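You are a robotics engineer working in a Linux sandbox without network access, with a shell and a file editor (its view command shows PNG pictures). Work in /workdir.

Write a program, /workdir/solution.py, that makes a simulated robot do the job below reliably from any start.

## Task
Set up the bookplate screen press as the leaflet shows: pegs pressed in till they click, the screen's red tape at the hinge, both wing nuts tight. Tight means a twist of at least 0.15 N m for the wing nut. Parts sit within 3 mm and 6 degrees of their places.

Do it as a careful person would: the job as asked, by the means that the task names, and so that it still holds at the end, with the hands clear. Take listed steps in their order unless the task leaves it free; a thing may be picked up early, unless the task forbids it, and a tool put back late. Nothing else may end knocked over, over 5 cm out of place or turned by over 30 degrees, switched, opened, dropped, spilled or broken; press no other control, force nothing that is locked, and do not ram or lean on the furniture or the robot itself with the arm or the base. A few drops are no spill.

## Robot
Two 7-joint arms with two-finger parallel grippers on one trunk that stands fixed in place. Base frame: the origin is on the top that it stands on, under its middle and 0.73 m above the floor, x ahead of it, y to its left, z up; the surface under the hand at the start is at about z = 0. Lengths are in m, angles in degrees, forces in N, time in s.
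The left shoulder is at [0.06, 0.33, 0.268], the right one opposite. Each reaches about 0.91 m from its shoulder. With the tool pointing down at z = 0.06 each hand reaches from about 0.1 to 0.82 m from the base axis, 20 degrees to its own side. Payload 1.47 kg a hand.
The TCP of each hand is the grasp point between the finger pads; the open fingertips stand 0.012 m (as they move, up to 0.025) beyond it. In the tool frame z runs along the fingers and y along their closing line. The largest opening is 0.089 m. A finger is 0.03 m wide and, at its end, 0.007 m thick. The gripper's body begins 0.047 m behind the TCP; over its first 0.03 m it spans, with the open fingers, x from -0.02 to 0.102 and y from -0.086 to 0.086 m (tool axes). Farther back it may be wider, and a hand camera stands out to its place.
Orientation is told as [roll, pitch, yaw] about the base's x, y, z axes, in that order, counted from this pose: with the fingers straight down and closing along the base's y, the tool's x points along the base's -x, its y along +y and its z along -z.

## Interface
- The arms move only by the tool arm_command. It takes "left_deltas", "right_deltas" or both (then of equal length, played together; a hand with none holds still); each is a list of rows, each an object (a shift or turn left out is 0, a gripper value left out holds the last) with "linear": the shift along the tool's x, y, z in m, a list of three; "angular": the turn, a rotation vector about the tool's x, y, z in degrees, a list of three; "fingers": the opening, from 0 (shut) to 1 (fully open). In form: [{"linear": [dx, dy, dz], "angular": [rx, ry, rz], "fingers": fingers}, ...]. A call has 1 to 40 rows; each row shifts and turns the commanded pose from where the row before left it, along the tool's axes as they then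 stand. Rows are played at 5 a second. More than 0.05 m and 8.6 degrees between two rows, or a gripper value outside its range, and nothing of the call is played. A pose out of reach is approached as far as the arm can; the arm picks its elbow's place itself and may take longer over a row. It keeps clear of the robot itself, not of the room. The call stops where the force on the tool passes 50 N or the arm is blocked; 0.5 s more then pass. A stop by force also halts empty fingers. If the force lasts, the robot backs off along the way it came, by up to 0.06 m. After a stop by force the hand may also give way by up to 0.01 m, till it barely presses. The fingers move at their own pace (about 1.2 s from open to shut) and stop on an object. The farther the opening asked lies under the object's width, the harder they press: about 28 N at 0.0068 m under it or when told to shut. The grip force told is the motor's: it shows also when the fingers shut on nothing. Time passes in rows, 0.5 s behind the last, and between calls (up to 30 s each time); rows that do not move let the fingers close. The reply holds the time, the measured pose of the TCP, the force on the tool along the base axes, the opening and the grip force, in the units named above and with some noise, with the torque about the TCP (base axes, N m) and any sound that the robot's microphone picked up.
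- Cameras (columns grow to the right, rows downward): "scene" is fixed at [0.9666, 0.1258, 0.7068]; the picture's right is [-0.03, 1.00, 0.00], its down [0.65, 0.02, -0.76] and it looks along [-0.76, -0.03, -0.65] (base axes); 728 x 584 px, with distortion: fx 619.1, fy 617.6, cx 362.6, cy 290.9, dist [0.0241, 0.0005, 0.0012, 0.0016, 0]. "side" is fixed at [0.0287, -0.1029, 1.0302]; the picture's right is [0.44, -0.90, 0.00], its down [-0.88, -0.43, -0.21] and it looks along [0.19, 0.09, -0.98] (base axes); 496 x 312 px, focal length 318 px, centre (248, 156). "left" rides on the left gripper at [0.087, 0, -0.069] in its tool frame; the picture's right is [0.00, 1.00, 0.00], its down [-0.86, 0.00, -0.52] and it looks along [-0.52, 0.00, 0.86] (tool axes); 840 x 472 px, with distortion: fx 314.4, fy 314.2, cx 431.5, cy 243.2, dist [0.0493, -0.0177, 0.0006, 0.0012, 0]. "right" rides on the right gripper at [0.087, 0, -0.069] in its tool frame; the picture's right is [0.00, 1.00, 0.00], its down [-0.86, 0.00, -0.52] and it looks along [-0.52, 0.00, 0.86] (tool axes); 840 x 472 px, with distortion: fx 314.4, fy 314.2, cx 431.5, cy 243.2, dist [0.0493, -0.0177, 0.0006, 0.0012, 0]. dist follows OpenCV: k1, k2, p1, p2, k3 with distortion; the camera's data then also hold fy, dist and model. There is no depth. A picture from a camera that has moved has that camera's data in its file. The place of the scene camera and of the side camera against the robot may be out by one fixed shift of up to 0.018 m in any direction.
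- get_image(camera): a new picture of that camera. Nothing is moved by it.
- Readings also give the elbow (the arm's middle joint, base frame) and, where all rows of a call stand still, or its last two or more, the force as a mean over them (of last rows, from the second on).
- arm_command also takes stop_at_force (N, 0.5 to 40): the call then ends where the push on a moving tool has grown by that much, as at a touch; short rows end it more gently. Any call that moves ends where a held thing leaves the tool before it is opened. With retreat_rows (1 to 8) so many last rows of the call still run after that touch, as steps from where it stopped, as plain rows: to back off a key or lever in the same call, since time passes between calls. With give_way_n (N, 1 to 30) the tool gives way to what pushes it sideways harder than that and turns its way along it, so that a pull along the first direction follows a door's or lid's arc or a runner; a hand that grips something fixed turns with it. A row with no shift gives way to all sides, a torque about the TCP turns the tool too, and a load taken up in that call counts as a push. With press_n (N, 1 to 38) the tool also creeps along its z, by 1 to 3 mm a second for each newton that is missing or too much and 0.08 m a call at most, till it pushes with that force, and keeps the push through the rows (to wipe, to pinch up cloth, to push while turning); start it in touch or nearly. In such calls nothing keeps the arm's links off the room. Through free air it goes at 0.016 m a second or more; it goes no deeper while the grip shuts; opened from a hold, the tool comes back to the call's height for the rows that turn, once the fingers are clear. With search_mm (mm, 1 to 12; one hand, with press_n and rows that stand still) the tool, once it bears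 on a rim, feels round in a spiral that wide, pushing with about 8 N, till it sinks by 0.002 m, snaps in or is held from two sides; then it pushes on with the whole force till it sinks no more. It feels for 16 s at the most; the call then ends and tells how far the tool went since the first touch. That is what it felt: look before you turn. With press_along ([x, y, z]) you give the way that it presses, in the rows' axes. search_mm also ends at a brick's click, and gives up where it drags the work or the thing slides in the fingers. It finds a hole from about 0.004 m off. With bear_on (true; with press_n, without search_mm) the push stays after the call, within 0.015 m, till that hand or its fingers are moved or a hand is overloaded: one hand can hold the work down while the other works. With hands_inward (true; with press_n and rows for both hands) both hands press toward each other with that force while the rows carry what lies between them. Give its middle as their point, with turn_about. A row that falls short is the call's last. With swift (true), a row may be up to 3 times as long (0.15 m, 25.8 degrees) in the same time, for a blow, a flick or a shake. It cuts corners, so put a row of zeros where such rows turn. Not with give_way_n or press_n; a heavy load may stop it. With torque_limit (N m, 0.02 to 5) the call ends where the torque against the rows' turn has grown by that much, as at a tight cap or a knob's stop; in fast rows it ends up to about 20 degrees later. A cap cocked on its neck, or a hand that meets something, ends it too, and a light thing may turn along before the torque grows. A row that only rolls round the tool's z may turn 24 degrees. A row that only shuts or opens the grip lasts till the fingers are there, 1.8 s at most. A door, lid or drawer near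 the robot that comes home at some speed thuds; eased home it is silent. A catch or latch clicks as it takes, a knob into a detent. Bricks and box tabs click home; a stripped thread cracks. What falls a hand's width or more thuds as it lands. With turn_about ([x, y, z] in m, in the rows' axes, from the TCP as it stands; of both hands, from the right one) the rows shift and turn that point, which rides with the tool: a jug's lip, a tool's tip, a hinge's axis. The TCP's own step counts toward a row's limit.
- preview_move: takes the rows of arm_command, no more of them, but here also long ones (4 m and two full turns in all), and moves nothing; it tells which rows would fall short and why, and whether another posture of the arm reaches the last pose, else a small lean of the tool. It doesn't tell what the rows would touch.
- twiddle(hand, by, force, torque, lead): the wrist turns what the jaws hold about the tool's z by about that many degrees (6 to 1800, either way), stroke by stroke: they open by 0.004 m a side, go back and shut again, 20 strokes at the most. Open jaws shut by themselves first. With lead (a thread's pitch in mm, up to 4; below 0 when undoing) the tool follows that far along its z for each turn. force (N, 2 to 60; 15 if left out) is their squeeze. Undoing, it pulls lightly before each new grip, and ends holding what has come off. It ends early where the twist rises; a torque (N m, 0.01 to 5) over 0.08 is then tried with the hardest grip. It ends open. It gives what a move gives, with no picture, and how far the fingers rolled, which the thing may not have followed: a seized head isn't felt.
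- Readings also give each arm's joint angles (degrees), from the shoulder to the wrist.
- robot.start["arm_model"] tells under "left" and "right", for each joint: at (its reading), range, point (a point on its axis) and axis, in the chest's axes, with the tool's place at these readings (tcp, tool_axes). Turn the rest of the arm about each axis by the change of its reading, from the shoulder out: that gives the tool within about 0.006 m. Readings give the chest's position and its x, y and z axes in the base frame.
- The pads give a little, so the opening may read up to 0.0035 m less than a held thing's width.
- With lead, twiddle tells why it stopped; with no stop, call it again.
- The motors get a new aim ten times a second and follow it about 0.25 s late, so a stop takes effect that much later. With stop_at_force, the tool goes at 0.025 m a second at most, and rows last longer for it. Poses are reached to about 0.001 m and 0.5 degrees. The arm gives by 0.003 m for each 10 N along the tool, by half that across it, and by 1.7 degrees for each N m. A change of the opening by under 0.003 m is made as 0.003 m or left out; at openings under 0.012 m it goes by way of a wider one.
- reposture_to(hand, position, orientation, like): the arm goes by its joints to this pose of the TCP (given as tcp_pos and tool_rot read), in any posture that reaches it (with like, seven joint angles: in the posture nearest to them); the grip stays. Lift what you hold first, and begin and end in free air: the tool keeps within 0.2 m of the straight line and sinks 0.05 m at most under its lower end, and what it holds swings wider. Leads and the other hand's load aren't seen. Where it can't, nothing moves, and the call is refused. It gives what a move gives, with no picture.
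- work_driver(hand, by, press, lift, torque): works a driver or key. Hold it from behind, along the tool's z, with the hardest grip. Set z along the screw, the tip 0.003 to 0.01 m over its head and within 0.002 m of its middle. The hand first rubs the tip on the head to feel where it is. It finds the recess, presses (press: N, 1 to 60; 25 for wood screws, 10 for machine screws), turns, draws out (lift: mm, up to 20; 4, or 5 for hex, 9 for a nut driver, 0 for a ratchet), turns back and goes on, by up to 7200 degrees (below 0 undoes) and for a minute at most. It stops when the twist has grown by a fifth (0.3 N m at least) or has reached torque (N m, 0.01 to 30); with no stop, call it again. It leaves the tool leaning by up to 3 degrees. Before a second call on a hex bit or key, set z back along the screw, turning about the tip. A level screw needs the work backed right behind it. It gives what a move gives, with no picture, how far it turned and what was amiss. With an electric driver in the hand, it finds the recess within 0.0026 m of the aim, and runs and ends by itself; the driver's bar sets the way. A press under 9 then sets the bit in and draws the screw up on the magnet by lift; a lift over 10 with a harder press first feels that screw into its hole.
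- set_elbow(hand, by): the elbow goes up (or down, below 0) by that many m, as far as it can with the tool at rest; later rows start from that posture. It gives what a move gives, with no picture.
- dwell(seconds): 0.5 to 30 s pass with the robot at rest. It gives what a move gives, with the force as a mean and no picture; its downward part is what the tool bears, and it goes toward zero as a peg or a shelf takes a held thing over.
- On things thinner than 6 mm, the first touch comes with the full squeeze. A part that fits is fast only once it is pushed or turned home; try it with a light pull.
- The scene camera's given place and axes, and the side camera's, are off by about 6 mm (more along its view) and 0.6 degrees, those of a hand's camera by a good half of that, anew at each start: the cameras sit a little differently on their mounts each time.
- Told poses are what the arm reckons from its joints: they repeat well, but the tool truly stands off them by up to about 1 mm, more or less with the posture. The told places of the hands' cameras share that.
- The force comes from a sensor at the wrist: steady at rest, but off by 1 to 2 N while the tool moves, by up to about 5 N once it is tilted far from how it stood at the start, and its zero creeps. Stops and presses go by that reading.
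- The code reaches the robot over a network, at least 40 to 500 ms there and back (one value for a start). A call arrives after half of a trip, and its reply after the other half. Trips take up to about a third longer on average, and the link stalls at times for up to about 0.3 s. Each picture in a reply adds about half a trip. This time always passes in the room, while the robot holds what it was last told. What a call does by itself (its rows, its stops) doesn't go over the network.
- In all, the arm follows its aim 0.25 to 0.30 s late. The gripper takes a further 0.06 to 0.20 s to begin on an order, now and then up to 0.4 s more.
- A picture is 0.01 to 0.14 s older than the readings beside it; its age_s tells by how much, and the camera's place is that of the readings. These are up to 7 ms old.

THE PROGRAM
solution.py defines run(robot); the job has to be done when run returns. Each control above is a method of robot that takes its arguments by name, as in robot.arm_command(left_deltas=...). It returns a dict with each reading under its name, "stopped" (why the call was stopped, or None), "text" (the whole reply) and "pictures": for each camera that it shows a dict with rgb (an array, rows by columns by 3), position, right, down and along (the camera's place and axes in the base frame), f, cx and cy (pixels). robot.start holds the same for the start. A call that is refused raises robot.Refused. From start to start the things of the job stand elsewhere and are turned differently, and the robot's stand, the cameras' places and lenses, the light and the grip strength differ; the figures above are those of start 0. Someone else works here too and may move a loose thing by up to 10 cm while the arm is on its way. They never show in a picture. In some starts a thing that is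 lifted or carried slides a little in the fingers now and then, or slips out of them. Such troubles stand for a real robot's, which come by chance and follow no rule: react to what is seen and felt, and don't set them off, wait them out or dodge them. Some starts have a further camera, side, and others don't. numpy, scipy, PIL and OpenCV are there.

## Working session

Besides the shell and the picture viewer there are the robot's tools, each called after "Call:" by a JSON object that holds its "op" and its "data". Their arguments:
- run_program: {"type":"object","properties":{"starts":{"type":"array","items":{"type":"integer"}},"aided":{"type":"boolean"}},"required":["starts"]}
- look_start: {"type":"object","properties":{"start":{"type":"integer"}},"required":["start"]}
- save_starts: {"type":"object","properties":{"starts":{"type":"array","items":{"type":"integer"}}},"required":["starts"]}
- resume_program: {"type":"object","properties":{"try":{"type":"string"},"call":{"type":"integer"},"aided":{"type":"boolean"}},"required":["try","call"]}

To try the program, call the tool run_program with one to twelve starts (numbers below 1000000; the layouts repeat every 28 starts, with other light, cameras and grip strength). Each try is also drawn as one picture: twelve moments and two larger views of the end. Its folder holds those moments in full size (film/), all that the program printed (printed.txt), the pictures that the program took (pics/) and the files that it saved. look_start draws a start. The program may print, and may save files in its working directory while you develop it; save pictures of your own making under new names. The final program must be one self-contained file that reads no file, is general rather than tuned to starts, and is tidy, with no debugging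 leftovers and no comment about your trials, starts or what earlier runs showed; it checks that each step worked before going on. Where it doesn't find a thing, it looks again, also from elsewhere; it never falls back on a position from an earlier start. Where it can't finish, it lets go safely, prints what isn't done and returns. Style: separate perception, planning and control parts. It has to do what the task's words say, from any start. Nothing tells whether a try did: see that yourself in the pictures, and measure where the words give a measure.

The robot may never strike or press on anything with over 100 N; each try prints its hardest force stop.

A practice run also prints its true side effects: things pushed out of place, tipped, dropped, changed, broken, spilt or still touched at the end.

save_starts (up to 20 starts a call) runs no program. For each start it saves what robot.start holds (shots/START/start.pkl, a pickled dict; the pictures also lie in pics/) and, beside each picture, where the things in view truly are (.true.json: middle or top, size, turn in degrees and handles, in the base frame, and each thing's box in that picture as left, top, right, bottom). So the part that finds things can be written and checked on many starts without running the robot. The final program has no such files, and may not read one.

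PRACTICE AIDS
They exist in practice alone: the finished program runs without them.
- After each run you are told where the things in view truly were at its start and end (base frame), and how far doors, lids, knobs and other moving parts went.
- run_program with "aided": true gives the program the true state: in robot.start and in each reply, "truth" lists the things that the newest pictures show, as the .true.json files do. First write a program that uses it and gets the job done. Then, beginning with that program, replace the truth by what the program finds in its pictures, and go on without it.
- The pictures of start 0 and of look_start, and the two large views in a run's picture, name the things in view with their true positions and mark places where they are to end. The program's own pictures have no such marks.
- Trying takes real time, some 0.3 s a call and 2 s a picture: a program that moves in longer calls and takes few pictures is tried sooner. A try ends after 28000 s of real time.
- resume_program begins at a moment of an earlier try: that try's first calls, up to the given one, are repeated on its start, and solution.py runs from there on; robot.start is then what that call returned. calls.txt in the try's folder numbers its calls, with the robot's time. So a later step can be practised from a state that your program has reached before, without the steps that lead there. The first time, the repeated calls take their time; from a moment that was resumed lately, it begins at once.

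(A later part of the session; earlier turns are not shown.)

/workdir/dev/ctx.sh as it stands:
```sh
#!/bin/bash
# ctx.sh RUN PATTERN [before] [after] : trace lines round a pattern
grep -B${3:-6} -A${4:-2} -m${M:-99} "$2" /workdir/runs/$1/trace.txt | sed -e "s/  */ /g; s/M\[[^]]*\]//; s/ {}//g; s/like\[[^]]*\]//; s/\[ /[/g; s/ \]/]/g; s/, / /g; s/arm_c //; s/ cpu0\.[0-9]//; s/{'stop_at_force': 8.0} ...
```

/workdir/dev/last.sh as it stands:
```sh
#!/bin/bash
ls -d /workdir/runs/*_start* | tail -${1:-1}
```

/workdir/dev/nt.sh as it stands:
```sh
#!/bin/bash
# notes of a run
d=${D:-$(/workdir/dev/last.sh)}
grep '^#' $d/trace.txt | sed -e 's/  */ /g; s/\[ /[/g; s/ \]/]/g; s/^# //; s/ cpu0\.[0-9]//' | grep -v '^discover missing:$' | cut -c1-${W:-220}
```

Call:
{"op": "run_program", "data": {"starts": [196,201,202,218,221,210,223,197,207,212,216,220], "aided": true}}

```text
start 196: the program ran to its end; ended at 1376 s after 1010 calls; force stops 0; side effects: none; picture: runs/035_start196/film.png
truly, at the start (base frame, m): teal platen middle [0.218, 0.487, 0.006], turned -98.0 degrees; bookplate screen middle [0.411, 0.359, 0.01], turned -90.0 degrees; red clamp jaw middle [0.102, 0.18, 0.005], turned -146.0 degrees; white spacer middle [0.499, -0.184, 0.005], turned -28.0 degrees; red clamp jaw middle [0.19, 0.162, 0.005], turned -69.0 degrees; white spacer middle [0.194, 0.081, 0.005], turned 175.0 degrees; small squeegee middle [0.384, -0.07, 0.026], turned -94.0 degrees; yellow register peg middle [0.302, -0.05, 0.016], turned -95.0 degrees; yellow register peg middle [0.298, -0.093, 0.016], turned -95.0 degrees; yellow register peg middle [0.172, -0.217, 0.007], turned -94.0 degrees; black rest peg middle [0.254, -0.067, 0.016], turned -95.0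 degrees; black rest peg middle [0.136, -0.044, 0.008], turned 10.0 degrees; wing nut middle [0.483, -0.033, 0.01], turned -74.0 degrees; wing nut middle [0.405, -0.156, 0.007], turned -163.0 degrees; hinge bar middle [0.427, 0.13, 0.034], turned to -0.0 degrees (shut 0.0, open 70.0); leaflet middle [0.625, 0.13, 0.133], turned -92.0 degrees
truly, at the end (base frame, m): teal platen middle [0.335, 0.13, 0.026], turned 91.0 degrees; bookplate screen middle [0.334, 0.131, 0.044], turned -90.0 degrees; red clamp jaw middle [0.419, 0.076, 0.048], turned -92.0 degrees; white spacer middle [0.424, 0.075, 0.067], turned 23.0 degrees; red clamp jaw middle [0.419, 0.186, 0.048], turned -91.0 degrees; white spacer middle [0.424, 0.186, 0.067], turned 177.0 degrees; small squeegee middle [0.324, 0.021, 0.046], turned -90.0 degrees; yellow register peg middle [0.334, 0.184, 0.022], turned -104.0 degrees; black rest peg middle [0.27, 0.062, 0.022], turned 111.0 degrees; wing nut middle [0.424, 0.186, 0.081], turned 61.0 degrees; wing nut middle [0.425, 0.076, 0.081], turned -127.0 degrees; jaw rest middle [0.257, 0.35, 0.013], turned -90.0 degrees
truly, parts that move: hinge bar turns from 0 (shut) to 70 (open) degrees: -0 at the start, -0 to 0.1 on the way, 0.1 at the end
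The yellow peg slipped out of the fingers over its place.
jaw 2: the jaw slipped out of the fingers
wing nut 2: the wing nut slipped out of the fingers
real 2734s cpu 93s

start 201: the program ran to its end; ended at 1515 s after 1099 calls; force stops 0; side effects: none; picture: runs/035_start201/film.png
truly, at the start (base frame, m): teal platen middle [0.196, 0.444, 0.006], turned 127.0 degrees; bookplate screen middle [0.4, 0.254, 0.01], turned -99.0 degrees; red clamp jaw middle [0.224, 0.228, 0.02], turned -134.0 degrees; white spacer middle [0.504, 0.055, 0.005], turned 8.0 degrees; red clamp jaw middle [0.191, -0.021, 0.005], turned -39.0 degrees; white spacer middle [0.501, 0.017, 0.005], turned 141.0 degrees; small squeegee middle [0.124, -0.201, 0.026], turned -52.0 degrees; yellow register peg middle [0.35, -0.179, 0.016], turned -92.0 degrees; yellow register peg middle [0.349, -0.223, 0.016], turned -92.0 degrees; yellow register peg middle [0.347, -0.267, 0.016], turned -92.0 degrees; black rest peg middle [0.225, -0.182, 0.008], turned 23.0 degrees; black rest peg middle [0.302, -0.243, 0.016], turned -92.0 degrees; wing nut middle [0.446, -0.153, 0.007], turned -114.0 degrees; wing nut middle [0.495, -0.248, 0.007], turned -90.0 degrees; hinge bar middle [0.427, 0.03, 0.034], turned to -0.0 degrees (shut 0.0, open 70.0); leaflet middle [0.629, 0.03, 0.133], turned -90.0 degrees
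truly, at the end (base frame, m): teal platen middle [0.335, 0.03, 0.026], turned 90.0 degrees; bookplate screen middle [0.334, 0.03, 0.045], turned -90.0 degrees; red clamp jaw middle [0.421, 0.086, 0.048], turned -93.0 degrees; white spacer middle [0.425, -0.025, 0.067], turned 160.0 degrees; red clamp jaw middle [0.419, -0.025, 0.048], turned -92.0 degrees; white spacer middle [0.425, 0.085, 0.067], turned 59.0 degrees; small squeegee middle [0.325, -0.08, 0.046], turned -90.0 degrees; yellow register peg middle [0.372, 0.055, 0.022], turned 87.0 degrees; yellow register peg middle [0.335, 0.084, 0.023], turned 176.0 degrees; black rest peg middle [0.27, -0.038, 0.022], turned -117.0 degrees; black rest peg middle [0.27, 0.098, 0.023], turned 47.0 degrees; wing nut middle [0.425, 0.085, 0.081], turned -150.0 degrees; wing nut middle [0.425, -0.025, 0.081], turned -53.0 degrees; jaw rest middle [0.225, 0.22, 0.013], turned -95.0 degrees; peg rack middle [0.34, -0.247, 0.011], turned -92.0 degrees
truly, parts that move: hinge bar turns from 0 (shut) to 70 (open) degrees: -0 at the start, -0 to 0.3 on the way, 0.3 at the end
platen: the left hand was stopped in row 1 (left hand): the held thing left the tool; the commanded pose is now the measured one
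The screen slipped out of the fingers over its place.
The spacer slipped out of the fingers over its place.
spacer 1: the spacer is not in its place
spacer 2: the spacer slipped out of the fingers
real 2791s cpu 96s

start 202: the program ran to its end; ended at 1540 s after 1313 calls; force stops 0; side effects: none; picture: runs/035_start202/film.png
truly, at the start (base frame, m): teal platen middle [0.088, 0.19, 0.006], turned -83.0 degrees; bookplate screen middle [0.418, 0.102, 0.01], turned -99.0 degrees; red clamp jaw middle [0.161, -0.001, 0.005], turned 147.0 degrees; white spacer middle [0.259, -0.578, 0.005], turned -134.0 degrees; red clamp jaw middle [0.276, 0.119, 0.008], turned -66.0 degrees; small squeegee middle [0.422, -0.477, 0.026], turned 141.0 degrees; yellow register peg middle [0.279, -0.338, 0.016], turned -85.0 degrees; yellow register peg middle [0.399, -0.378, 0.007], turned -52.0 degrees; yellow register peg middle [0.287, -0.425, 0.016], turned -85.0 degrees; black rest peg middle [0.235, -0.363, 0.016], turned -85.0 degrees; black rest peg middle [0.239, -0.407, 0.016], turned -85.0 degrees; wing nut middle [0.449, -0.367, 0.007], turned -1.0 degrees; wing nut middle [0.53, -0.432, 0.007], turned -1.0 degrees; hinge bar middle [0.427, -0.17, 0.034], turned to -0.0 degrees (shut 0.0, open 70.0); leaflet middle [0.629, -0.17, 0.133], turned -90.0 degrees; screen press board middle [0.356, -0.18, 0.02], turned -90.0 degrees
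truly, at the end (base frame, m): teal platen middle [0.336, -0.172, 0.026], turned -90.0 degrees; bookplate screen middle [0.335, -0.171, 0.045], turned -90.0 degrees; red clamp jaw middle [0.421, -0.116, 0.048], turned -93.0 degrees; white spacer middle [0.426, -0.226, 0.067], turned 49.0 degrees; red clamp jaw middle [0.42, -0.226, 0.048], turned -93.0 degrees; white spacer middle [0.426, -0.116, 0.067], turned -176.0 degrees; small squeegee middle [0.325, -0.281, 0.046], turned -91.0 degrees; wing nut middle [0.426, -0.117, 0.081], turned -105.0 degrees; wing nut middle [0.426, -0.227, 0.081], turned -104.0 degrees; peg rack middle [0.277, -0.406, 0.011], turned -85.0 degrees; screen press board middle [0.357, -0.181, 0.02], turned -90.0 degrees
truly, parts that move: hinge bar turns from 0 (shut) to 70 (open) degrees: -0 at the start, -0 to 1.4 on the way, 0.3 at the end
screen: the screen slipped out of the fingers
jaw 1: the jaw slipped out of the fingers
jaw 2: no hand can bring the jaw from where it lies to its place
wing nut 1: the wing nut slipped out of the fingers
The squeegee slipped out of the fingers over its place.
real 3144s cpu 86s

start 218: the program ran to its end; ended at 1388 s after 1032 calls; force stops 0; side effects: none; picture: runs/035_start218/film.png
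truly, at the start (base frame, m): teal platen middle [0.237, 0.501, 0.006], turned 27.0 degrees; bookplate screen middle [0.415, 0.336, 0.01], turned -3.0 degrees; red clamp jaw middle [0.186, 0.185, 0.005], turned 88.0 degrees; white spacer middle [0.201, 0.1, 0.005], turned 99.0 degrees; red clamp jaw middle [0.138, 0.238, 0.005], turned -18.0 degrees; white spacer middle [0.131, -0.031, 0.005], turned 165.0 degrees; small squeegee middle [0.49, -0.174, 0.026], turned 84.0 degrees; yellow register peg middle [0.305, -0.059, 0.016], turned -90.0 degrees; yellow register peg middle [0.305, -0.103, 0.016], turned -90.0 degrees; yellow register peg middle [0.305, -0.147, 0.016], turned -90.0 degrees; black rest peg middle [0.196, 0.021, 0.008], turned -91.0 degrees; black rest peg middle [0.092, -0.095, 0.008], turned -82.0 degrees; wing nut middle [0.41, -0.102, 0.007], turned -75.0 degrees; wing nut middle [0.516, -0.073, 0.007], turned 29.0 degrees; peg rack middle [0.297, -0.127, 0.011], turned -90.0 degrees; hinge bar middle [0.427, 0.13, 0.034], turned to -0.0 degrees (shut 0.0, open 70.0)
truly, at the end (base frame, m): teal platen middle [0.334, 0.129, 0.026], turned -90.0 degrees; bookplate screen middle [0.334, 0.13, 0.044], turned -90.0 degrees; red clamp jaw middle [0.42, 0.186, 0.048], turned -92.0 degrees; white spacer middle [0.424, 0.185, 0.067], turned 94.0 degrees; red clamp jaw middle [0.419, 0.076, 0.048], turned -94.0 degrees; white spacer middle [0.423, 0.075, 0.067], turned 35.0 degrees; small squeegee middle [0.325, 0.02, 0.046], turned 90.0 degrees; black rest peg middle [0.269, 0.198, 0.022], turned 137.0 degrees; wing nut middle [0.424, 0.075, 0.081], turned 25.0 degrees; wing nut middle [0.424, 0.185, 0.081], turned 41.0 degrees; jaw rest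 middle [0.257, 0.35, 0.013], turned -90.0 degrees
truly, parts that move: hinge bar turns from 0 (shut) to 70 (open) degrees: -0 at the start, -0 to 0.2 on the way, 0.2 at the end
jaw 1: the jaw slipped out of the fingers
The jaw slipped out of the fingers over its place.
wing nut 1: the wing nut slipped out of the fingers
real 2535s cpu 85s

start 221: the program ran to its end; ended at 1497 s after 1104 calls; force stops 0; side effects: none; picture: runs/035_start221/film.png
truly, at the start (base frame, m): teal platen middle [0.17, 0.504, 0.006], turned 143.0 degrees; bookplate screen middle [0.395, 0.366, 0.01], turned 4.0 degrees; red clamp jaw middle [0.11, 0.155, 0.005], turned 49.0 degrees; white spacer middle [0.464, -0.242, 0.005], turned -42.0 degrees; red clamp jaw middle [0.173, 0.064, 0.005], turned 26.0 degrees; white spacer middle [0.635, -0.13, 0.005], turned -115.0 degrees; small squeegee middle [0.137, -0.162, 0.026], turned -133.0 degrees; yellow register peg middle [0.305, -0.059, 0.016], turned -90.0 degrees; yellow register peg middle [0.407, -0.031, 0.007], turned 143.0 degrees; yellow register peg middle [0.305, -0.147, 0.016], turned -90.0 degrees; black rest peg middle [0.169, -0.024, 0.008], turned -15.0 degrees; black rest peg middle [0.203, -0.129, 0.008], turned -81.0 degrees; wing nut middle [0.458, -0.029, 0.007], turned -101.0 degrees; wing nut middle [0.452, -0.091, 0.007], turned 5.0 degrees; hinge bar middle [0.427, 0.13, 0.034], turned to -0.0 degrees (shut 0.0, open 70.0); leaflet middle [0.629, 0.13, 0.133], turned -90.0 degrees
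truly, at the end (base frame, m): teal platen middle [0.334, 0.13, 0.026], turned 90.0 degrees; bookplate screen middle [0.334, 0.129, 0.044], turned -90.0 degrees; red clamp jaw middle [0.419, 0.185, 0.048], turned -94.0 degrees; white spacer middle [0.425, 0.185, 0.067], turned -56.0 degrees; red clamp jaw middle [0.418, 0.075, 0.048], turned -92.0 degrees; white spacer middle [0.423, 0.075, 0.067], turned -125.0 degrees; small squeegee middle [0.323, 0.02, 0.046], turned -90.0 degrees; wing nut middle [0.424, 0.074, 0.081], turned -126.0 degrees; wing nut middle [0.425, 0.184, 0.081], turned 14.0 degrees; jaw rest middle [0.257, 0.35, 0.013], turned -90.0 degrees
truly, parts that move: hinge bar turns from 0 (shut) to 70 (open) degrees: -0 at the start, -0 to 0.2 on the way, 0.2 at the end
jaw 1: the jaw slipped out of the fingers
jaw 2: the jaw slipped out of the fingers
The squeegee slipped out of the fingers over its place.
real 2782s cpu 94s

start 210: the program ran to its end; ended at 1678 s after 1205 calls; force stops 1, the hardest at 50 N; side effects: none; picture: runs/035_start210/film.png
truly, at the start (base frame, m): teal platen middle [0.359, 0.576, 0.006], turned -45.0 degrees; bookplate screen middle [0.395, 0.398, 0.01], turned -97.0 degrees; red clamp jaw middle [0.196, 0.495, 0.005], turned 85.0 degrees; white spacer middle [0.529, -0.162, 0.005], turned -17.0 degrees; red clamp jaw middle [0.157, 0.285, 0.005], turned 155.0 degrees; white spacer middle [0.411, -0.184, 0.005], turned -147.0 degrees; small squeegee middle [0.263, -0.191, 0.026], turned -81.0 degrees; yellow register peg middle [0.295, 0.013, 0.016], turned -92.0 degrees; yellow register peg middle [0.293, -0.031, 0.016], turned -92.0 degrees; yellow register peg middle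 [0.292, -0.075, 0.016], turned -92.0 degrees; black rest peg middle [0.159, 0.041, 0.008], turned 20.0 degrees; black rest peg middle [0.246, -0.051, 0.016], turned -92.0 degrees; wing nut middle [0.443, 0.017, 0.007], turned 3.0 degrees; wing nut middle [0.451, -0.093, 0.007], turned -161.0 degrees; hinge bar middle [0.427, 0.18, 0.034], turned to -0.0 degrees (shut 0.0, open 70.0); screen press board middle [0.356, 0.17, 0.02], turned -90.0 degrees
truly, at the end (base frame, m): teal platen middle [0.335, 0.179, 0.026], turned 90.0 degrees; bookplate screen middle [0.335, 0.18, 0.045], turned -90.0 degrees; red clamp jaw middle [0.419, 0.125, 0.048], turned -94.0 degrees; white spacer middle [0.425, 0.234, 0.067], turned 40.0 degrees; red clamp jaw middle [0.42, 0.234, 0.048], turned -92.0 degrees; white spacer middle [0.425, 0.124, 0.067], turned -76.0 degrees; small squeegee middle [0.323, 0.069, 0.046], turned -91.0 degrees; black rest peg middle [0.269, 0.112, 0.023], turned -34.0 degrees; black rest peg middle [0.27, 0.248, 0.023], turned -92.0 degrees; wing nut middle [0.424, 0.124, 0.081], turned -138.0 degrees; wing nut middle [0.425, 0.234, 0.081], turned -123.0 degrees; jaw rest middle [0.261, 0.389, 0.013], turned -91.0 degrees
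truly, parts that move: hinge bar turns from 0 (shut) to 70 (open) degrees: -0 at the start, -0 to 0.3 on the way, 0.3 at the end
jaw 1: the jaw slipped out of the fingers
spacer 1: the spacer slipped out of the fingers
spacer 2: the spacer cannot be seated as it is held
wing nut 1: the wing nut slipped out of the fingers
wing nut 1: the right hand was stopped in row 1 (right hand): the force on the tool passed its limit at 50 N (the readings are from after the stop); the commanded pose is now the measured one
real 3146s cpu 93s

start 223: the program ran to its end; ended at 2499 s after 1499 calls; force stops 0; side effects: none; picture: runs/035_start223/film.png
truly, at the start (base frame, m): teal platen middle [0.363, 0.572, 0.006], turned 148.0 degrees; bookplate screen middle [0.338, 0.39, 0.01], turned -89.0 degrees; red clamp jaw middle [-0.002, 0.418, 0.005], turned -82.0 degrees; white spacer middle [0.146, 0.113, 0.005], turned -79.0 degrees; red clamp jaw middle [0.123, 0.23, 0.005], turned -39.0 degrees; white spacer middle [0.478, -0.133, 0.005], turned 107.0 degrees; small squeegee middle [0.48, -0.226, 0.026], turned -88.0 degrees; yellow register peg middle [0.302, -0.003, 0.016], turned -97.0 degrees; yellow register peg middle [0.297, -0.047, 0.016], turned -97.0 degrees; yellow register peg middle [0.292, -0.091, 0.016], turned -97.0 degrees; black rest peg middle [0.058, 0.083, 0.008], turned 118.0 degrees; black rest peg middle [0.081, -0.041, 0.008], turned -56.0 degrees; wing nut middle [0.406, 0.02, 0.01], turned -108.0 degrees; wing nut middle [0.396, -0.079, 0.007], turned -24.0 degrees; leaflet middle [0.564, 0.109, 0.133], turned -88.0 degrees; peg rack middle [0.287, -0.07, 0.011], turned -97.0 degrees
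truly, at the end (base frame, m): teal platen middle [0.285, 0.179, 0.026], turned 90.0 degrees; bookplate screen middle [0.285, 0.18, 0.045], turned -90.0 degrees; red clamp jaw middle [0.37, 0.235, 0.048], turned -94.0 degrees; white spacer middle [0.374, 0.235, 0.067], turned 31.0 degrees; red clamp jaw middle [0.369, 0.124, 0.048], turned -91.0 degrees; small squeegee middle [0.275, 0.069, 0.046], turned -90.0 degrees; black rest peg middle [0.22, 0.248, 0.023], turned -126.0 degrees; wing nut middle [0.375, 0.124, 0.081], turned 34.0 degrees; wing nut middle [0.375, 0.234, 0.081], turned -136.0 degrees; jaw rest middle [0.207, 0.4, 0.013], turned -90.0 degrees; screen press board middle [0.306, 0.17, 0.02], turned -90.0 degrees; hinge bar middle [0.376, 0.179, 0.034], turned to 0.3 degrees (shut 0.0, open 70.0)
truly, parts that move: hinge bar turns from 0 (shut) to 70 (open) degrees: -0 at the start, -0 to 0.4 on the way, 0.3 at the end
black peg 2: the left hand did not reach its goal
black peg 2: the left hand did not reach its goal
The platen slipped out of the fingers over its place.
platen: the platen is not in its place
jaw 1: the jaw slipped out of the fingers
spacer 2: the spacer slipped out of the fingers
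spacer 2: no spacer could be picked up
spacer 2: no hand can bring the spacer from where it lies to its place
spacer 2: no hand can bring the spacer from where it lies to its place
real 4206s cpu 134s

start 197: the program ran to its end; ended at 1389 s after 1049 calls; force stops 0; side effects: none; picture: runs/035_start197/film.png
truly, at the start (base frame, m): teal platen middle [0.153, 0.223, 0.006], turned 94.0 degrees; bookplate screen middle [0.422, 0.391, 0.01], turned 7.0 degrees; red clamp jaw middle [0.128, 0.414, 0.005], turned -113.0 degrees; white spacer middle [0.206, -0.181, 0.005], turned 143.0 degrees; red clamp jaw middle [0.126, 0.026, 0.005], turned 31.0 degrees; white spacer middle [0.231, -0.076, 0.005], turned 1.0 degrees; small squeegee middle [0.448, -0.324, 0.026], turned 97.0 degrees; yellow register peg middle [0.345, -0.085, 0.016], turned -89.0 degrees; yellow register peg middle [0.128, -0.116, 0.007], turned -27.0 degrees; yellow register peg middle [0.346, -0.173, 0.016], turned -89.0 degrees; black rest peg middle [0.182, 0.014, 0.008], turned 13.0 degrees; black rest peg middle [0.077, -0.062, 0.008], turned -28.0 degrees; wing nut middle [0.446, -0.142, 0.007], turned -128.0 degrees; wing nut middle [0.527, -0.17, 0.007], turned 68.0 degrees; hinge bar middle [0.427, 0.08, 0.034], turned to -0.0 degrees (shut 0.0, open 70.0); leaflet middle [0.629, 0.08, 0.133], turned -90.0 degrees
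truly, at the end (base frame, m): teal platen middle [0.335, 0.079, 0.026], turned 90.0 degrees; bookplate screen middle [0.335, 0.08, 0.045], turned -90.0 degrees; red clamp jaw middle [0.419, 0.025, 0.048], turned -91.0 degrees; white spacer middle [0.424, 0.134, 0.067], turned -171.0 degrees; red clamp jaw middle [0.419, 0.134, 0.048], turned -91.0 degrees; white spacer middle [0.425, 0.024, 0.067], turned 112.0 degrees; small squeegee middle [0.323, -0.03, 0.046], turned 89.0 degrees; black rest peg middle [0.27, 0.148, 0.023], turned 132.0 degrees; black rest peg middle [0.269, 0.012, 0.022], turned 102.0 degrees; wing nut middle [0.425, 0.134, 0.081], turned -146.0 degrees; wing nut middle [0.425, 0.024, 0.081], turned 45.0 degrees; jaw rest middle [0.257, 0.3, 0.013], turned -90.0 degrees
truly, parts that move: hinge bar turns from 0 (shut) to 70 (open) degrees: -0 at the start, -0 to 0.3 on the way, 0.2 at the end
screen: the screen slipped out of the fingers
wing nut 1: the wing nut slipped out of the fingers
The squeegee slipped out of the fingers over its place.
real 2395s cpu 93s

start 207: the program ran to its end; ended at 1907 s after 1393 calls; force stops 0; side effects: none; picture: runs/035_start207/film.png
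truly, at the start (base frame, m): teal platen middle [0.191, 0.398, 0.006], turned -72.0 degrees; bookplate screen middle [0.406, 0.353, 0.01], turned 67.0 degrees; red clamp jaw middle [0.094, 0.206, 0.005], turned -45.0 degrees; white spacer middle [0.485, -0.363, 0.005], turned 100.0 degrees; red clamp jaw middle [0.126, 0.128, 0.005], turned 56.0 degrees; white spacer middle [0.194, -0.094, 0.005], turned 42.0 degrees; small squeegee middle [0.501, -0.088, 0.026], turned 8.0 degrees; yellow register peg middle [0.369, -0.175, 0.016], turned -109.0 degrees; yellow register peg middle [0.354, -0.216, 0.016], turned -109.0 degrees; yellow register peg middle [0.34, -0.258, 0.016], turned -109.0 degrees; black rest peg middle [0.1, -0.156, 0.008], turned 60.0 degrees; black rest peg middle [0.303, -0.222, 0.016], turned -109.0 degrees; wing nut middle [0.477, -0.178, 0.01], turned -91.0 degrees; wing nut middle [0.459, -0.267, 0.007], turned 116.0 degrees; hinge bar middle [0.427, 0.03, 0.034], turned to -0.0 degrees (shut 0.0, open 70.0); leaflet middle [0.629, 0.03, 0.133], turned -90.0 degrees
truly, at the end (base frame, m): teal platen middle [0.334, 0.03, 0.026], turned 90.0 degrees; bookplate screen middle [0.335, 0.031, 0.044], turned -90.0 degrees; red clamp jaw middle [0.419, -0.025, 0.048], turned -90.0 degrees; white spacer middle [0.425, 0.085, 0.067], turned -16.0 degrees; red clamp jaw middle [0.419, 0.087, 0.048], turned -94.0 degrees; white spacer middle [0.425, -0.024, 0.067], turned 127.0 degrees; small squeegee middle [0.326, -0.08, 0.046], turned -90.0 degrees; yellow register peg middle [0.371, 0.055, 0.022], turned -108.0 degrees; yellow register peg middle [0.371, 0.005, 0.022], turned 72.0 degrees; yellow register peg middle [0.334, 0.084, 0.022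], turned 164.0 degrees; black rest peg middle [0.27, -0.038, 0.022], turned 33.0 degrees; wing nut middle [0.425, -0.025, 0.081], turned -128.0 degrees; wing nut middle [0.425, 0.085, 0.081], turned 72.0 degrees; jaw rest middle [0.257, 0.25, 0.013], turned -90.0 degrees; peg rack middle [0.339, -0.236, 0.011], turned -109.0 degrees
truly, parts that move: hinge bar turns from 0 (shut) to 70 (open) degrees: -0 at the start, -0 to 0.2 on the way, 0.2 at the end
The black peg slipped out of the fingers over its place.
black peg 1: the black peg is not in its place
black peg 1: there is no clear way for the right hand
spacer 1: the spacer slipped out of the fingers
spacer 2: the spacer slipped out of the fingers
real 3335s cpu 184s

start 212: the program ran to its end; ended at 1746 s after 1361 calls; force stops 0; side effects: none; picture: runs/035_start212/film.png
truly, at the start (base frame, m): teal platen middle [0.271, 0.549, 0.006], turned -10.0 degrees; bookplate screen middle [0.505, 0.485, 0.01], turned 68.0 degrees; red clamp jaw middle [0.156, 0.219, 0.005], turned -170.0 degrees; white spacer middle [0.474, -0.131, 0.005], turned -150.0 degrees; red clamp jaw middle [0.178, 0.495, 0.005], turned -4.0 degrees; white spacer middle [0.5, 0.131, 0.005], turned -147.0 degrees; small squeegee middle [0.14, 0.105, 0.026], turned 128.0 degrees; yellow register peg middle [0.322, -0.065, 0.016], turned -104.0 degrees; yellow register peg middle [0.312, -0.108, 0.016], turned -104.0 degrees; yellow register peg middle [0.301, -0.15, 0.016], turned -104.0 degrees; black rest peg middle [0.176, -0.076, 0.008], turned 168.0 degrees; black rest peg middle [0.262, -0.118, 0.016], turned -104.0 degrees; wing nut middle [0.481, -0.054, 0.007], turned 34.0 degrees;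 wing nut middle [0.443, -0.176, 0.01], turned -75.0 degrees; peg rack middle [0.298, -0.129, 0.011], turned -104.0 degrees; hinge bar middle [0.427, 0.13, 0.034], turned to -0.0 degrees (shut 0.0, open 70.0)
truly, at the end (base frame, m): bookplate screen middle [0.335, 0.129, 0.044], turned -90.0 degrees; red clamp jaw middle [0.419, 0.184, 0.048], turned -91.0 degrees; white spacer middle [0.424, 0.184, 0.067], turned -95.0 degrees; red clamp jaw middle [0.419, 0.075, 0.048], turned -94.0 degrees; white spacer middle [0.424, 0.075, 0.067], turned -69.0 degrees; small squeegee middle [0.325, 0.019, 0.046], turned 90.0 degrees; black rest peg middle [0.269, 0.062, 0.022], turned 101.0 degrees; black rest peg middle [0.27, 0.198, 0.022], turned -106.0 degrees; wing nut middle [0.424, 0.074, 0.081], turned -118.0 degrees; wing nut middle [0.425, 0.184, 0.081], turned 15.0 degrees; jaw rest middle [0.257, 0.35, 0.013], turned -90.0 degrees
truly, parts that move: hinge bar turns from 0 (shut) to 70 (open) degrees: -0 at the start, -0 to 0.3 on the way, 0.2 at the end
The yellow peg slipped out of the fingers over its place.
yellow peg 2: the yellow peg did not show clearly
jaw 2: the jaw slipped out of the fingers
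The wing nut slipped out of the fingers over its place.
squeegee: the squeegee did not go into its place
real 3562s cpu 90s

start 216: the program ran to its end; ended at 1273 s after 1020 calls; force stops 0; side effects: none; picture: runs/035_start216/film.png
truly, at the start (base frame, m): teal platen middle [0.189, 0.564, 0.006], turned 148.0 degrees; bookplate screen middle [0.403, 0.384, 0.01], turned -83.0 degrees; red clamp jaw middle [0.256, 0.379, 0.02], turned -54.0 degrees; white spacer middle [0.352, -0.246, 0.005], turned 140.0 degrees; red clamp jaw middle [0.498, 0.103, 0.005], turned -12.0 degrees; white spacer middle [0.533, -0.261, 0.005], turned 107.0 degrees; small squeegee middle [0.374, -0.111, 0.026], turned -124.0 degrees; yellow register peg middle [0.253, -0.061, 0.016], turned -90.0 degrees; yellow register peg middle [0.253, -0.105, 0.016], turned -90.0 degrees; yellow register peg middle [0.276, -0.266, 0.007], turned -145.0 degrees; black rest peg middle [0.207, -0.083, 0.016], turned -90.0 degrees; black rest peg middle [0.207, -0.127, 0.016], turned -90.0 degrees; wing nut middle [0.466, -0.085, 0.007], turned -49.0 degrees; wing nut middle [0.478, -0.212, 0.007], turned -110.0 degrees; hinge bar middle [0.427, 0.13, 0.034], turned to -0.0 degrees (shut 0.0, open 70.0); screen press board middle [0.356, 0.12, 0.02], turned -90.0 degrees
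truly, at the end (base frame, m): teal platen middle [0.335, 0.13, 0.026], turned -90.0 degrees; bookplate screen middle [0.334, 0.13, 0.045], turned -90.0 degrees; red clamp jaw middle [0.42, 0.184, 0.049], turned -90.0 degrees; white spacer middle [0.424, 0.075, 0.067], turned 173.0 degrees; red clamp jaw middle [0.419, 0.076, 0.048], turned -94.0 degrees; white spacer middle [0.425, 0.185, 0.067], turned -21.0 degrees; small squeegee middle [0.325, 0.02, 0.046], turned 90.0 degrees; yellow register peg middle [0.335, 0.184, 0.022], turned -89.0 degrees; black rest peg middle [0.27, 0.198, 0.022], turned -93.0 degrees; black rest peg middle [0.27, 0.062, 0.023], turned 46.0 degrees; wing nut middle [0.425, 0.075, 0.081], turned 28.0 degrees; wing nut middle [0.425, 0.185, 0.082], turned -127.0 degrees; jaw rest middle [0.243, 0.377, 0.013], turned -84.0 degrees
truly, parts that move: hinge bar turns from 0 (shut) to 70 (open) degrees: -0 at the start, -0 to 0.4 on the way, 0.4 at the end
spacer 2: the spacer slipped out of the fingers
wing nut 1: the wing nut slipped out of the fingers
wing nut 2: the wing nut slipped out of the fingers
real 2440s cpu 68s

start 220: the program ran to its end; ended at 1627 s after 910 calls; force stops 0; side effects: none; picture: runs/035_start220/film.png
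truly, at the start (base frame, m): teal platen middle [0.177, 0.251, 0.006], turned -80.0 degrees; bookplate screen middle [0.493, 0.139, 0.01], turned 70.0 degrees; red clamp jaw middle [0.164, 0.027, 0.005], turned 41.0 degrees; white spacer middle [0.172, -0.145, 0.005], turned 33.0 degrees; red clamp jaw middle [0.167, 0.143, 0.005], turned -178.0 degrees; white spacer middle [0.173, -0.265, 0.005], turned 97.0 degrees; small squeegee middle [0.4, -0.411, 0.026], turned -177.0 degrees; yellow register peg middle [0.322, -0.346, 0.016], turned -91.0 degrees; yellow register peg middle [0.321, -0.39, 0.016], turned -91.0 degrees; yellow register peg middle [0.32, -0.434, 0.016], turned -91.0 degrees; black rest peg middle [0.215, -0.371, 0.008], turned -94.0 degrees; black rest peg middle [0.275, -0.411, 0.016], turned -91.0 degrees; wing nut middle [0.485, -0.334, 0.007], turned -16.0 degrees; wing nut middle [0.476, -0.459, 0.01], turned -67.0 degrees; hinge bar middle [0.427, -0.17, 0.034], turned to -0.0 degrees (shut 0.0, open 70.0); screen press board middle [0.356, -0.18, 0.02], turned -90.0 degrees
truly, at the end (base frame, m): teal platen middle [0.177, 0.251, 0.006], turned -80.0 degrees; bookplate screen middle [0.493, 0.139, 0.01], turned 70.0 degrees; red clamp jaw middle [0.164, 0.027, 0.005], turned 41.0 degrees; white spacer middle [0.172, -0.145, 0.005], turned 33.0 degrees; red clamp jaw middle [0.167, 0.143, 0.005], turned -178.0 degrees; white spacer middle [0.173, -0.265, 0.005], turned 97.0 degrees; small squeegee middle [0.4, -0.411, 0.026], turned -177.0 degrees; yellow register peg middle [0.372, -0.195, 0.022], turned 90.0 degrees; yellow register peg middle [0.369, -0.165, 0.027], turned -166.0 degrees; yellow register peg middle [0.372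, -0.145, 0.022], turned -57.0 degrees; black rest peg middle [0.215, -0.371, 0.008], turned -94.0 degrees; black rest peg middle [0.275, -0.411, 0.016], turned -91.0 degrees; wing nut middle [0.485, -0.334, 0.007], turned -16.0 degrees; wing nut middle [0.476, -0.459, 0.01], turned -67.0 degrees; peg rack middle [0.313, -0.413, 0.011], turned -91.0 degrees; screen press board middle [0.356, -0.18, 0.02], turned -90.0 degrees
truly, parts that move: hinge bar turns from 0 (shut) to 70 (open) degrees: -0 at the start, -0 to -0 on the way, -0 at the end; eighteenth drying leaf turns from 0 (shut) to 50 (open) degrees: -0 at the start, -0 to -0 on the way, -0 at the end; seventeenth drying leaf turns from 0 (shut) to 50 (open) degrees: -0 at the start, -0 to -0 on the way, -0 at the end
The yellow peg slipped out of the fingers over its place.
yellow peg 2: the yellow peg is not in its place
yellow peg 2: the yellow peg did not go into its place
yellow peg 3: no hand can bring the yellow peg from where it lies to its place
yellow peg 3: the fingers did not close on the yellow peg
yellow peg 3: no hand can bring the yellow peg from where it lies to its place
yellow peg 3: the fingers did not close on the yellow peg
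yellow peg 3: no hand can bring the yellow peg from where it lies to its place
yellow peg 3: no hand can bring the yellow peg from where it lies to its place
yellow peg 3: the fingers did not close on the yellow peg
yellow peg 3: no hand can bring the yellow peg from where it lies to its place
yellow peg 3: the left hand did not reach its goal
yellow peg 3: the left hand did not reach its goal
yellow peg 3: no hand can bring the yellow peg from where it lies to its place
yellow peg 3: no hand can bring the yellow peg from where it lies to its place
GAVE UP yellow peg 3
real 2303s cpu 203s
```

```bash
cd /workdir; cp -r src old/src_ctx8b; D=runs/035_start220 W=130 dev/nt.sh | awk '/STEP 2/,0' | grep -v "^route\|^measure_board\|^discover missing" | head -64 | sed 's/yellow peg/YP/g; s/ cpu[0-9.]*//' | awk '/^lower/{n++; if(n>3&&n<21)next} {print}'
```

```text
STEP 2 YP 2
PICK YP [321.4 -390. 15.7] right cost0.3 slant15 open28
remeasure YP True [-0.1 -0. 0.2][-0.1 -0.1 -1.9] sc1.20>1.20 TRUE d[0.2 -0. -0.] y-91.0 t0
INJECT YP [372.5 -195.8 73.5]
STATE 1d call 136
PRINT The YP slipped out of the fingers over its place.
inspect YP False [0. 0. 0.][0. 0. 0.] TRUE d[0.3 -12.1 -5.3] y174.0 t90
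inspect YP False [0. 0. 0.][0. 0. 0.] TRUE d[0.2 -12.4 -5.3] y174.0 t90
inspect YP False [0. 0. 0.][0. 0. 0.] TRUE d[0.4 -12.2 -5.3] y174.0 t90
inspect YP False [0. 0. 0.][0. 0. 0.] TRUE d[0.2 -12.3 -5.3] y174.0 t90
PRINT YP 2: the YP is not in its place
discover YP[340. -118. 36.]0.83 YP[373. -183. 27.]0.77 missing:YP
forget YP [339.6 -118.1 35.6]
remeasure YP True [-0.3 0.5 0.2][0. -0.7 0.] sc0.77>0.77 TRUE d[1.1 -0.1 0.3] y174.0 t90
discover YP[367. -151. 36.]0.64 missing:YP
remeasure YP True [0.3 0.3 -0.][0.2 1.7 0.] sc0.77>0.77 TRUE d[0.7 -0.1 0.6] y174.0 t90
forget YP [367.1 -150.9 35.6]
discover YP[376. -147. 36.]0.58 missing:YP
remeasure YP True [-0.5 0.2 -0.2][0.1 1. 0.] sc0.77>0.82 TRUE d[1.2 -0.3 0.8] y174.0 t90
remeasure YP True [-7. 2.6 -10.6][3.3 16.5 -0.4] sc0.58>0.94 TRUE d[-2.9 0.4 2.8] y-57.0 t0
PICK YP [322. -345.9 15.6] left cost0.6 slant30 open28
remeasure YP True [-0.4 -0.5 -0.4][0.2 -0. 3.3] sc1.11>1.11 TRUE d[-0.4 -0.4 -0.9] y-91.0 t0
fit_load YP v1 (False,) [0.1 0.1 0.8][0.4 -0. 0.] TRUE d[0.8 -0.3 0.5] y11.0 t0
lower limit5.0 above13.3 off[-0.8 -2.1] F[0.3 -1.5 5.5] click0
fit_load YP v1 (np.True_,) [-1.4 -3.5 0.8][6.1 -1.5 0.] TRUE d[4.7 -0.3 -2.5] y11.0 t1
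fit_load YP v2 (np.True_,) [-1.5 -4. 0.8][5.2 -1.2 0.] TRUE d[4.5 -0. -2.7] y11.0 t1
lower limit5.0 above7.5 off[-0.1 -0.1] F[-0.8 0.6 7.4] click0
lower limit12.0 above7.5 off[-0.3 0.3] F[-0.5 0.8 13.5] click0
fit_load YP v1 (np.False_,) [0.2 -0.1 0.5][-0. 0.2 0.] TRUE d[5.4 -0.2 -1.9] y11.0 t7
lower limit12.0 above7.4 off[-0.3 0.5] F[0.7 0.6 12.6] click0
lower limit5.0 above7.6 off[-0.2 0.1] F[0.2 0.8 5.8] click0
lower limit12.0 above7.6 off[-0.3 0.5] F[0.4 -0.6 12.2] click0
lower limit5.0 above7.5 off[-0.3 0.] F[0.5 -0.6 5.3] click0
lower limit12.0 above7.5 off[-0.4 0.3] F[0.8 0. 13.2] click0
lower limit5.0 above7.7 off[0. -0.] F[1.1 -1. 5.7] click0
lower limit12.0 above7.5 off[-0.4 0.3] F[-0.1 -0.1 14.3] click0
lower limit5.0 above7.6 off[-0.4 0.2] F[0.3 0.7 6.5] click0
lower limit12.0 above7.5 off[-0.6 0.6] F[-0.5 0.3 14.] click0
fit_load YP v1 (np.False_,) [0.1 -0.1 0.1][-0.1 0.2 0.] TRUE d[4.7 0.2 -2.2] y11.0 t6
lower limit5.0 above7.9 off[-0.5 0.2] F[-0.8 1. 5.1] click0
lower limit12.0 above7.8 off[-0.8 0.6] F[-0.3 0. 14.1] click0
lower limit5.0 above7.8 off[-0.4 -0.] F[0.5 -0.3 6.3] click0
lower limit12.0 above7.8 off[-0.5 0.1] F[-0.5 1.3 12.4] click0
lower limit5.0 above7.7 off[-0.2 0.1] F[0.5 -0.3 6.4] click0
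lower limit12.0 above7.7 off[-0.4 0.3] F[0.7 -0.4 13.] click0
lower limit5.0 above7.9 off[0.1 0.1] F[-0.8 1.3 6.7] click0
lower limit12.0 above7.9 off[-0.2 0.4] F[-0.2 1.4 12.9] click0
```

```bash
cd /workdir && D=runs/035_start220 W=130 dev/nt.sh | awk '/did not go into/,0' | grep -v "^route\|^measure_board\|^discover missing\|^lower" | head -48 | sed 's/yellow peg/YP/g; s/ cpu[0-9.]*//'; M=1 W=170 dev/ctx.sh 035_start220 "did not close" 5 0 | sed 's/q\[[^]]*\]//'
```

```text
PRINT YP 2: the YP did not go into its place
LAYDOWN
remeasure YP True [1.6 4.9 1.2][0.4 -0. -1.1] sc0.00>1.01 TRUE d[-0.2 0.9 0.3] y-90.0 t0
PICK YP [333.8 186.9 12.3] right cost0.0 slant1 open28
remeasure YP True [0.8 -0.8 0.][0. -0.2 -1.7] sc1.01>1.13 TRUE d[0.6 0.1 0.3] y-90.0 t0
fit_load YP v1 (False,) [0. 0.1 -0.5][-0. 0.4 0.] TRUE d[-0.1 -0.1 0.4] y90.0 t0
inspect YP True [0.2 -0. 0.][-0.2 0.2 -0.] TRUE d[0.3 -0.4 -0.3] y90.0 t2
STATE 2 call 523
STEP 3 YP 3
forget YP [369.1 -144.6 24.8]
PRINT YP 3: no hand can bring the YP from where it lies to its place
discover YP[373. -196. 36.]0.99 missing:
PICK YP [373. -195.6 35.6] left cost0.0 slant0 open28
remeasure YP True [-8.7 0.8 -0.1][-0. -0.2 1.3] sc0.99>0.64 TRUE d[-7.6 0.2 13.5] y90.0 t2
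remeasure YP True [0.2 -0. -0.2][0. -0.4 -0.1] sc0.64>0.66 TRUE d[-7.4 0.2 13.3] y90.0 t2
discover YP[370. -164. 27.]0.86 missing:YP
PRINT YP 3: the fingers did not close on the YP
forget YP [364.6 -194.8 35.3]
remeasure YP True [0.6 0.3 -0.2][0.1 -4.5 0.] sc0.86>0.86 TRUE d[0.1 0.5 0.1] y-166.0 t90
discover YP[374. -189. 36.]0.82 missing:YP
remeasure YP True [-0.1 -0.1 0.][0.1 1.9 0.] sc0.86>0.86 TRUE d[0.2 0.6 0.] y-166.0 t90
forget YP [374. -188.7 35.6]
remeasure YP True [0.2 -0.1 0.4][0.1 -0.5 0.] sc0.86>0.86 TRUE d[-0.1 0.9 -0.] y-166.0 t90
discover YP[370. -197. 36.]0.77 missing:YP
remeasure YP True [-0.9 0.3 -0.9][0.1 2.1 0.] sc0.86>0.86 TRUE d[1. 0.2 0.2] y-166.0 t90
remeasure YP True [-0.1 3.9 -10.7][7.3 12.9 1.1] sc0.77>0.89 TRUE d[-1.8 1.5 2.8] y90.0 t2
forget YP [370.2 -193.5 24.8]
PRINT YP 3: no hand can bring the YP from where it lies to its place
discover YP[370. -165. 27.]0.80 missing:YP
discover YP[374. -191. 36.]0.90 missing:
PICK YP [374.2 -191. 35.6] left cost0.0 slant0 open28
remeasure YP True [0.6 -11.6 0.][-0.1 -0.2 -1.7] sc0.90>0.58 TRUE d[2.9 -7.6 13.6] y90.0 t2
remeasure YP True [0. -0.2 0.2][-0.6 -0.5 -0.6] sc0.58>0.58 TRUE d[3. -7.7 13.8] y90.0 t2
discover YP[369. -164. 27.]0.72 missing:YP
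PRINT YP 3: the fingers did not close on the YP
forget YP [375. -202.7 35.8]
remeasure YP True [-0.2 0.4 -0.5][0.3 -1.1 0.] sc0.72>0.78 TRUE d[0.1 0.2 0.2] y-166.0 t90
discover YP[334. -119. 31.]0.75 missing:YP
remeasure YP True [-0.5 -0.1 0.2][0.2 1.9 -0.] sc0.78>0.82 TRUE d[0.5 0.4 0.1] y-166.0 t90
remeasure YP True [2.5 -0.1 1.7][1.8 -10.8 0.8] sc0.75>0.75 TRUE d[-35.7 26.6 7.9] y-57.0 t0
discover YP[371. -145. 36.]0.87 missing:YP
forget YP [370.7 -145.3 35.6]
discover YP[377. -189. 36.]0.83 missing:YP
remeasure YP True [0.4 -0.4 -0.][0.2 0.2 0.] sc0.82>0.82 TRUE d[0.1 0.3 -0.4] y-166.0 t90
forget YP [377.4 -188.7 35.7]
remeasure YP True [0.2 -0. 0.][-0. -0.7 0.] sc0.82>0.82 TRUE d[-0.1 0.3 -0.4] y-166.0 t90
discover YP[376. -193. 36.]0.78 missing:YP
remeasure YP True [-0.7 0.1 -0.1][0. -0.5 0.] sc0.82>0.82 TRUE d[0.6 0.3 -0.3] y-166.0 t90
538 771.8 l 8 saf p[363.7 -196.1 71.6] r[0.0 -0.5 1.0] F[-0.5 -0.6 -0.3] w27.5/0.0 
539 772.8 l 1 p[363.6 -195. 72.1] r[0.0 -0.5 1.0] F[-0.3 -0.9 -0.3] w27.5/0.0 
540 774.1 l 2 saf p[363.7 -195.3 64.] r[0.0 -0.5 1.0] F[-0.2 -0.8 -0.2] w27.5/0.0 
541 775.8 l 1 p[363.7 -195.3 64.1] r[0.0 -0.5 1.0] F[-0.2 -1.0 -0.2] w0.0/22.4 
542 777.5 l 1 p[363.7 -195.3 64.] r[0.0 -0.5 1.0] F[-0.2 -0.6 -0.2] w27.9/0.1 
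# PRINT yellow peg 3: the fingers did not close on the yellow peg
```

```bash
cd /workdir && f(){ D=runs/035_start$1 W=140 dev/nt.sh | awk "/$2/,/$3/" | grep -v "^route\|^measure_board\|^discover missing\|^STATE" | sed 's/yellow peg/YP/g; s/ cpu[0-9.]*//; s/(np.//' | head -${4:-40}; }; echo 210; f 210 "STEP 11" "passed its"; M=1 W=170 dev/ctx.sh 035_start210 "PRINT.*passed its" 5 0 | sed 's/q\[[^]]*\]//'; echo 223; f 223 "STEP 11" "STEP 12" 50
```

```text
210
STEP 11 spacer 2
PICK spacer [410.6 -184.2 4.5] left cost0.0 slant0 open30
remeasure spacer True [0.2 0.5 0.8][-0. -0.1 1.4] sc1.33>1.34 TRUE d[-0.1 0.3 0.3] y-147.0 t0
PRINT spacer 2: the spacer cannot be seated as it is held
LAYDOWN
lower limit2.0 above-0.2 off[1. -0.8] F[-0.9 0.7 3.7] click0
remeasure spacer True [-1.1 0.4 0.2][0. -0.1 0.1] sc0.00>1.35 TRUE d[-0.2 -0.5 0.4] y-146.0 t0
PICK spacer [382.8 -43.5 5.4] left cost0.0 slant0 open30
remeasure spacer True [0. 0.1 0.1][0. -0. -0.9] sc1.35>1.35 TRUE d[-0.3 -0.4 0.5] y-146.0 t0
fit_load spacer v1 (False,) [-0. 0.1 -0.6][0. -0.1 -0.] TRUE d[0. -0.2 0.2] y34.0 t0
lower limit5.0 above0.5 off[0.2 -0.1] F[-1.2 -0.2 8.6] click0
inspect spacer True [0. 0.2 0.][0.1 0.1 -0.3] TRUE d[-0.6 0.1 -0.5] y34.0 t0
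STEP 12 wing nut 1
PICK wing nut [451.3 -93.9 6.8] left cost0.0 slant0 open50
remeasure wing nut True [-1. 0.4 -0.2][0.2 -0.1 -0.1] sc0.93>0.93 roll-0 TRUE d[0.2 0.1 0.2] y-161.0 t90
HANDOVER
INJECT wing nut [452.4 -91.7 130.8]
PRINT wing nut 1: the wing nut slipped out of the fingers
discover wing nut[484. -71. 7.]1.14 missing:
PICK wing nut [484.4 -71.3 7.] left cost0.0 slant0 open50
remeasure wing nut True [0.6 -0. -0.2][0.3 1. -0.1] sc1.14>1.14 roll18 TRUE d[-0.2 0.3 0.1] y122.0 t90
HANDOVER
fit_load wing nut v1 (False,) [-0.2 0.5 0.1][0.4 0.3 -0.4] TRUE d[-0.6 0.4 0.2] y-93.0 t50
fit_offered [0.3 0.3 -0.1][0.9 -1.1 -1.3] TRUE d[-0.6 0.6 0.2] y-93.0 t50
fit_offered [0.1 0.2 -0.1][0.9 -0.7 -1.1] TRUE d[-0.6 0.5 0.1] y-93.0 t50
fit_offered [-0.1 -0.4 0.5][0.2 -0.7 -1.2] TRUE d[-0.7 -0.2 0.2] y-93.0 t50
fit_load wing nut v1 (False,) [0.1 0. -1.][0. 0.2 -0.1] TRUE d[-1.2 0.7 0.] y-90.0 t0
lower limit5.0 above6.3 off[-0.1 0.3] F[0.5 0.3 5.8] click0
inspect wing nut True [-0.1 0.1 5.7][0.1 0.1 0.] TRUE d[-0.9 0.1 -0.5] y-89.0 t0
inspect wing nut True [0.3 0.1 6.4][0.1 0.3 -0.7] TRUE d[-0.3 0.1 0.2] y-89.0 t0
PRINT wing nut 1: the right hand was stopped in row 1 (right hand): the force on the tool passed its limit at 50 N (the readings are from af
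937 1300.8 r 1 p[424.1 235.4 96.] r[-0.2 0.1 -32.7] F[0.8 0.3 2.8] w13.2/27.9 
938 1301.7 r 1 p[424.3 234.9 96.5] r[-0.2 0.1 -32.7] F[0.6 -0.2 0.9] w13.2/27.8  {'stopped': 's are from after the stop); the commanded pose is n
939 1303.4 r 1 p[424.3 234.9 96.4] r[-0.2 0.1 -32.7] F[0.4 -0.8 0.2] w45.6/0.1 
940 1304.5 r 2 p[424.8 235.6 106.7] r[-0.1 0.1 -32.7] F[0.4 -0.6 0.1] w45.6/0.0 
941 1305.6 r 1 p[424.1 235.7 141.6] r[-0.1 0.1 -32.7] F[0.5 -0.8 0.5] w45.6/0.2 
# PRINT wing nut 1: the right hand was stopped in row 1 (right hand): the force on the tool passed its limit at 50 N (the readings are from after the stop); the commanded
223
STEP 11 spacer 2
PICK spacer [477.5 -132.3 4.5] left cost0.5 slant15 open30
remeasure spacer True [0.4 -0.6 -0.1][0. 0. 0.2] sc1.33>1.34 TRUE d[-0.1 0. -0.5] y107.0 t0
INJECT spacer [456.8 -12.3 150.]
PRINT spacer 2: the spacer slipped out of the fingers
discover spacer[359. -66. 8.]1.02 missing:
PICK spacer [359.1 -66.2 8.] left cost2.4 slant15 open33
remeasure spacer True [0.1 -0.1 0.][-0.2 0. 0.] sc1.02>1.06 TRUE d[0.1 -0.1 -0.1] y122.0 t90
LAYDOWN
lower limit2.0 above-0.7 off[-0.1 -0.2] F[-0.5 0.4 2.6] click0
remeasure spacer True [0.2 -0.8 3.7][14.6 -3.9 3.4] sc0.00>1.22 TRUE d[0.9 0.3 0.] y131.0 t90
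PICK spacer [333.9 -244.7 8.] left cost2.2 slant15 open31
remeasure spacer True [-0.1 -0.7 -0.6][-0. 0.4 -0.] sc1.22>1.22 TRUE d[0.5 -0.2 -0.6] y131.0 t90
LAYDOWN
lower limit2.0 above-1.7 off[0.4 -0.1] F[-0.7 0.9 3.4] click0
remeasure spacer True [-1.4 -1.8 11.2][0. 178.2 24.3] sc0.00>1.27 TRUE d[0. 0.3 0.2] y-30.0 t90
PICK spacer [379. -273.7 8.2] left cost2.1 slant15 open31
remeasure spacer True [-0.4 -0.9 -0.9][0.1 0.3 -0.] sc1.27>1.27 TRUE d[-0. -0.7 -0.7] y-30.0 t90
LAYDOWN
lower limit2.0 above-1.9 off[-0.1 -0.1] F[-0.4 0.6 3.2] click0
remeasure spacer True [-0.4 -1.9 12.2][0.2 -178.3 -23.9] sc0.00>1.16 TRUE d[0.6 0.1 0.1] y90.0 t90
PICK spacer [327.6 -246.9 8.1] left cost2.2 slant15 open31
remeasure spacer True [-0.4 -0.4 -0.9][0.2 0.9 -0.] sc1.16>1.16 TRUE d[-0.3 -0.2 -0.4] y90.0 t90
LAYDOWN
lower limit2.0 above-1.6 off[0.4 -0.1] F[-0.4 1.4 2.9] click0
remeasure spacer True [-0.8 -2.3 12.5][0.2 178.2 23.7] sc0.00>1.29 TRUE d[-0.1 0.8 0.1] y-31.0 t90
PICK spacer [378.9 -275.2 8.1] left cost2.2 slant15 open31
remeasure spacer True [-0.3 -0.7 -0.8][0. 0.1 -0.] sc1.29>1.29 TRUE d[-0.3 -0. -0.6] y-31.0 t90
LAYDOWN
lower limit2.0 above-1.4 off[0.4 0.] F[0.3 0.2 3.2] click0
remeasure spacer True [-0.8 -2.6 13.1][0.3 178.3 23.9] sc0.00>1.16 TRUE d[1.1 -0.4 0.1] y90.0 t90
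PICK spacer [327.1 -246.4 8.1] left cost2.2 slant15 open31
remeasure spacer True [-0. -0.4 8.5][0. -179.9 -0.7] sc1.16>1.16 TRUE d[0.6 -0.4 -0.3] y90.0 t90
PICK spacer [326.6 -246.4 7.7] left cost2.2 slant15 open31
remeasure spacer True [0. -0. 0.3][0.2 0.3 0.] sc1.16>1.16 TRUE d[0.2 -0.5 -0.3] y90.0 t90
LAYDOWN
lower limit2.0 above-1.6 off[-0.1 -0.4] F[-0.7 1.6 3.2] click0
remeasure spacer True [0.5 1.1 0.3][15.7 1.1 0.3] sc0.00>1.31 TRUE d[0.4 0.9 0.1] y151.0 t90
PICK spacer [381.4 -273.1 8.1] left cost2.5 slant15 open33
remeasure spacer True [0.1 -1. 9.9][0. 180. 0.] sc1.31>1.31 TRUE d[0.1 0.1 -0.9] y151.0 t90
PRINT spacer 2: no spacer could be picked up
PICK squeegee [480.5 -225.2 25.7] right cost0.0 slant1 open30
remeasure squeegee True [-1. 0. 1.1][0. 0.3 0.1] sc1.19>1.19 TRUE d[-0.4 0.7 0.8] y-88.0 t0
LAYDOWN
lower limit2.0 above-0.4 off[0.4 -0.2] F[-0.5 -0.3 3.5] click0
remeasure squeegee True [-0.6 -0.1 0.6][-0.5 2.3 0.3] sc0.00>1.03 TRUE d[-0.5 0.2 1.6] y-28.0 t0
forget spacer [381.1 -273.9 7.1]
PRINT spacer 2: no hand can bring the spacer from where it lies to its place
discover spacer[381. -273. 8.]1.08 missing:
PICK spacer [380.7 -273. 8.] left cost2.4 slant15 open33
```

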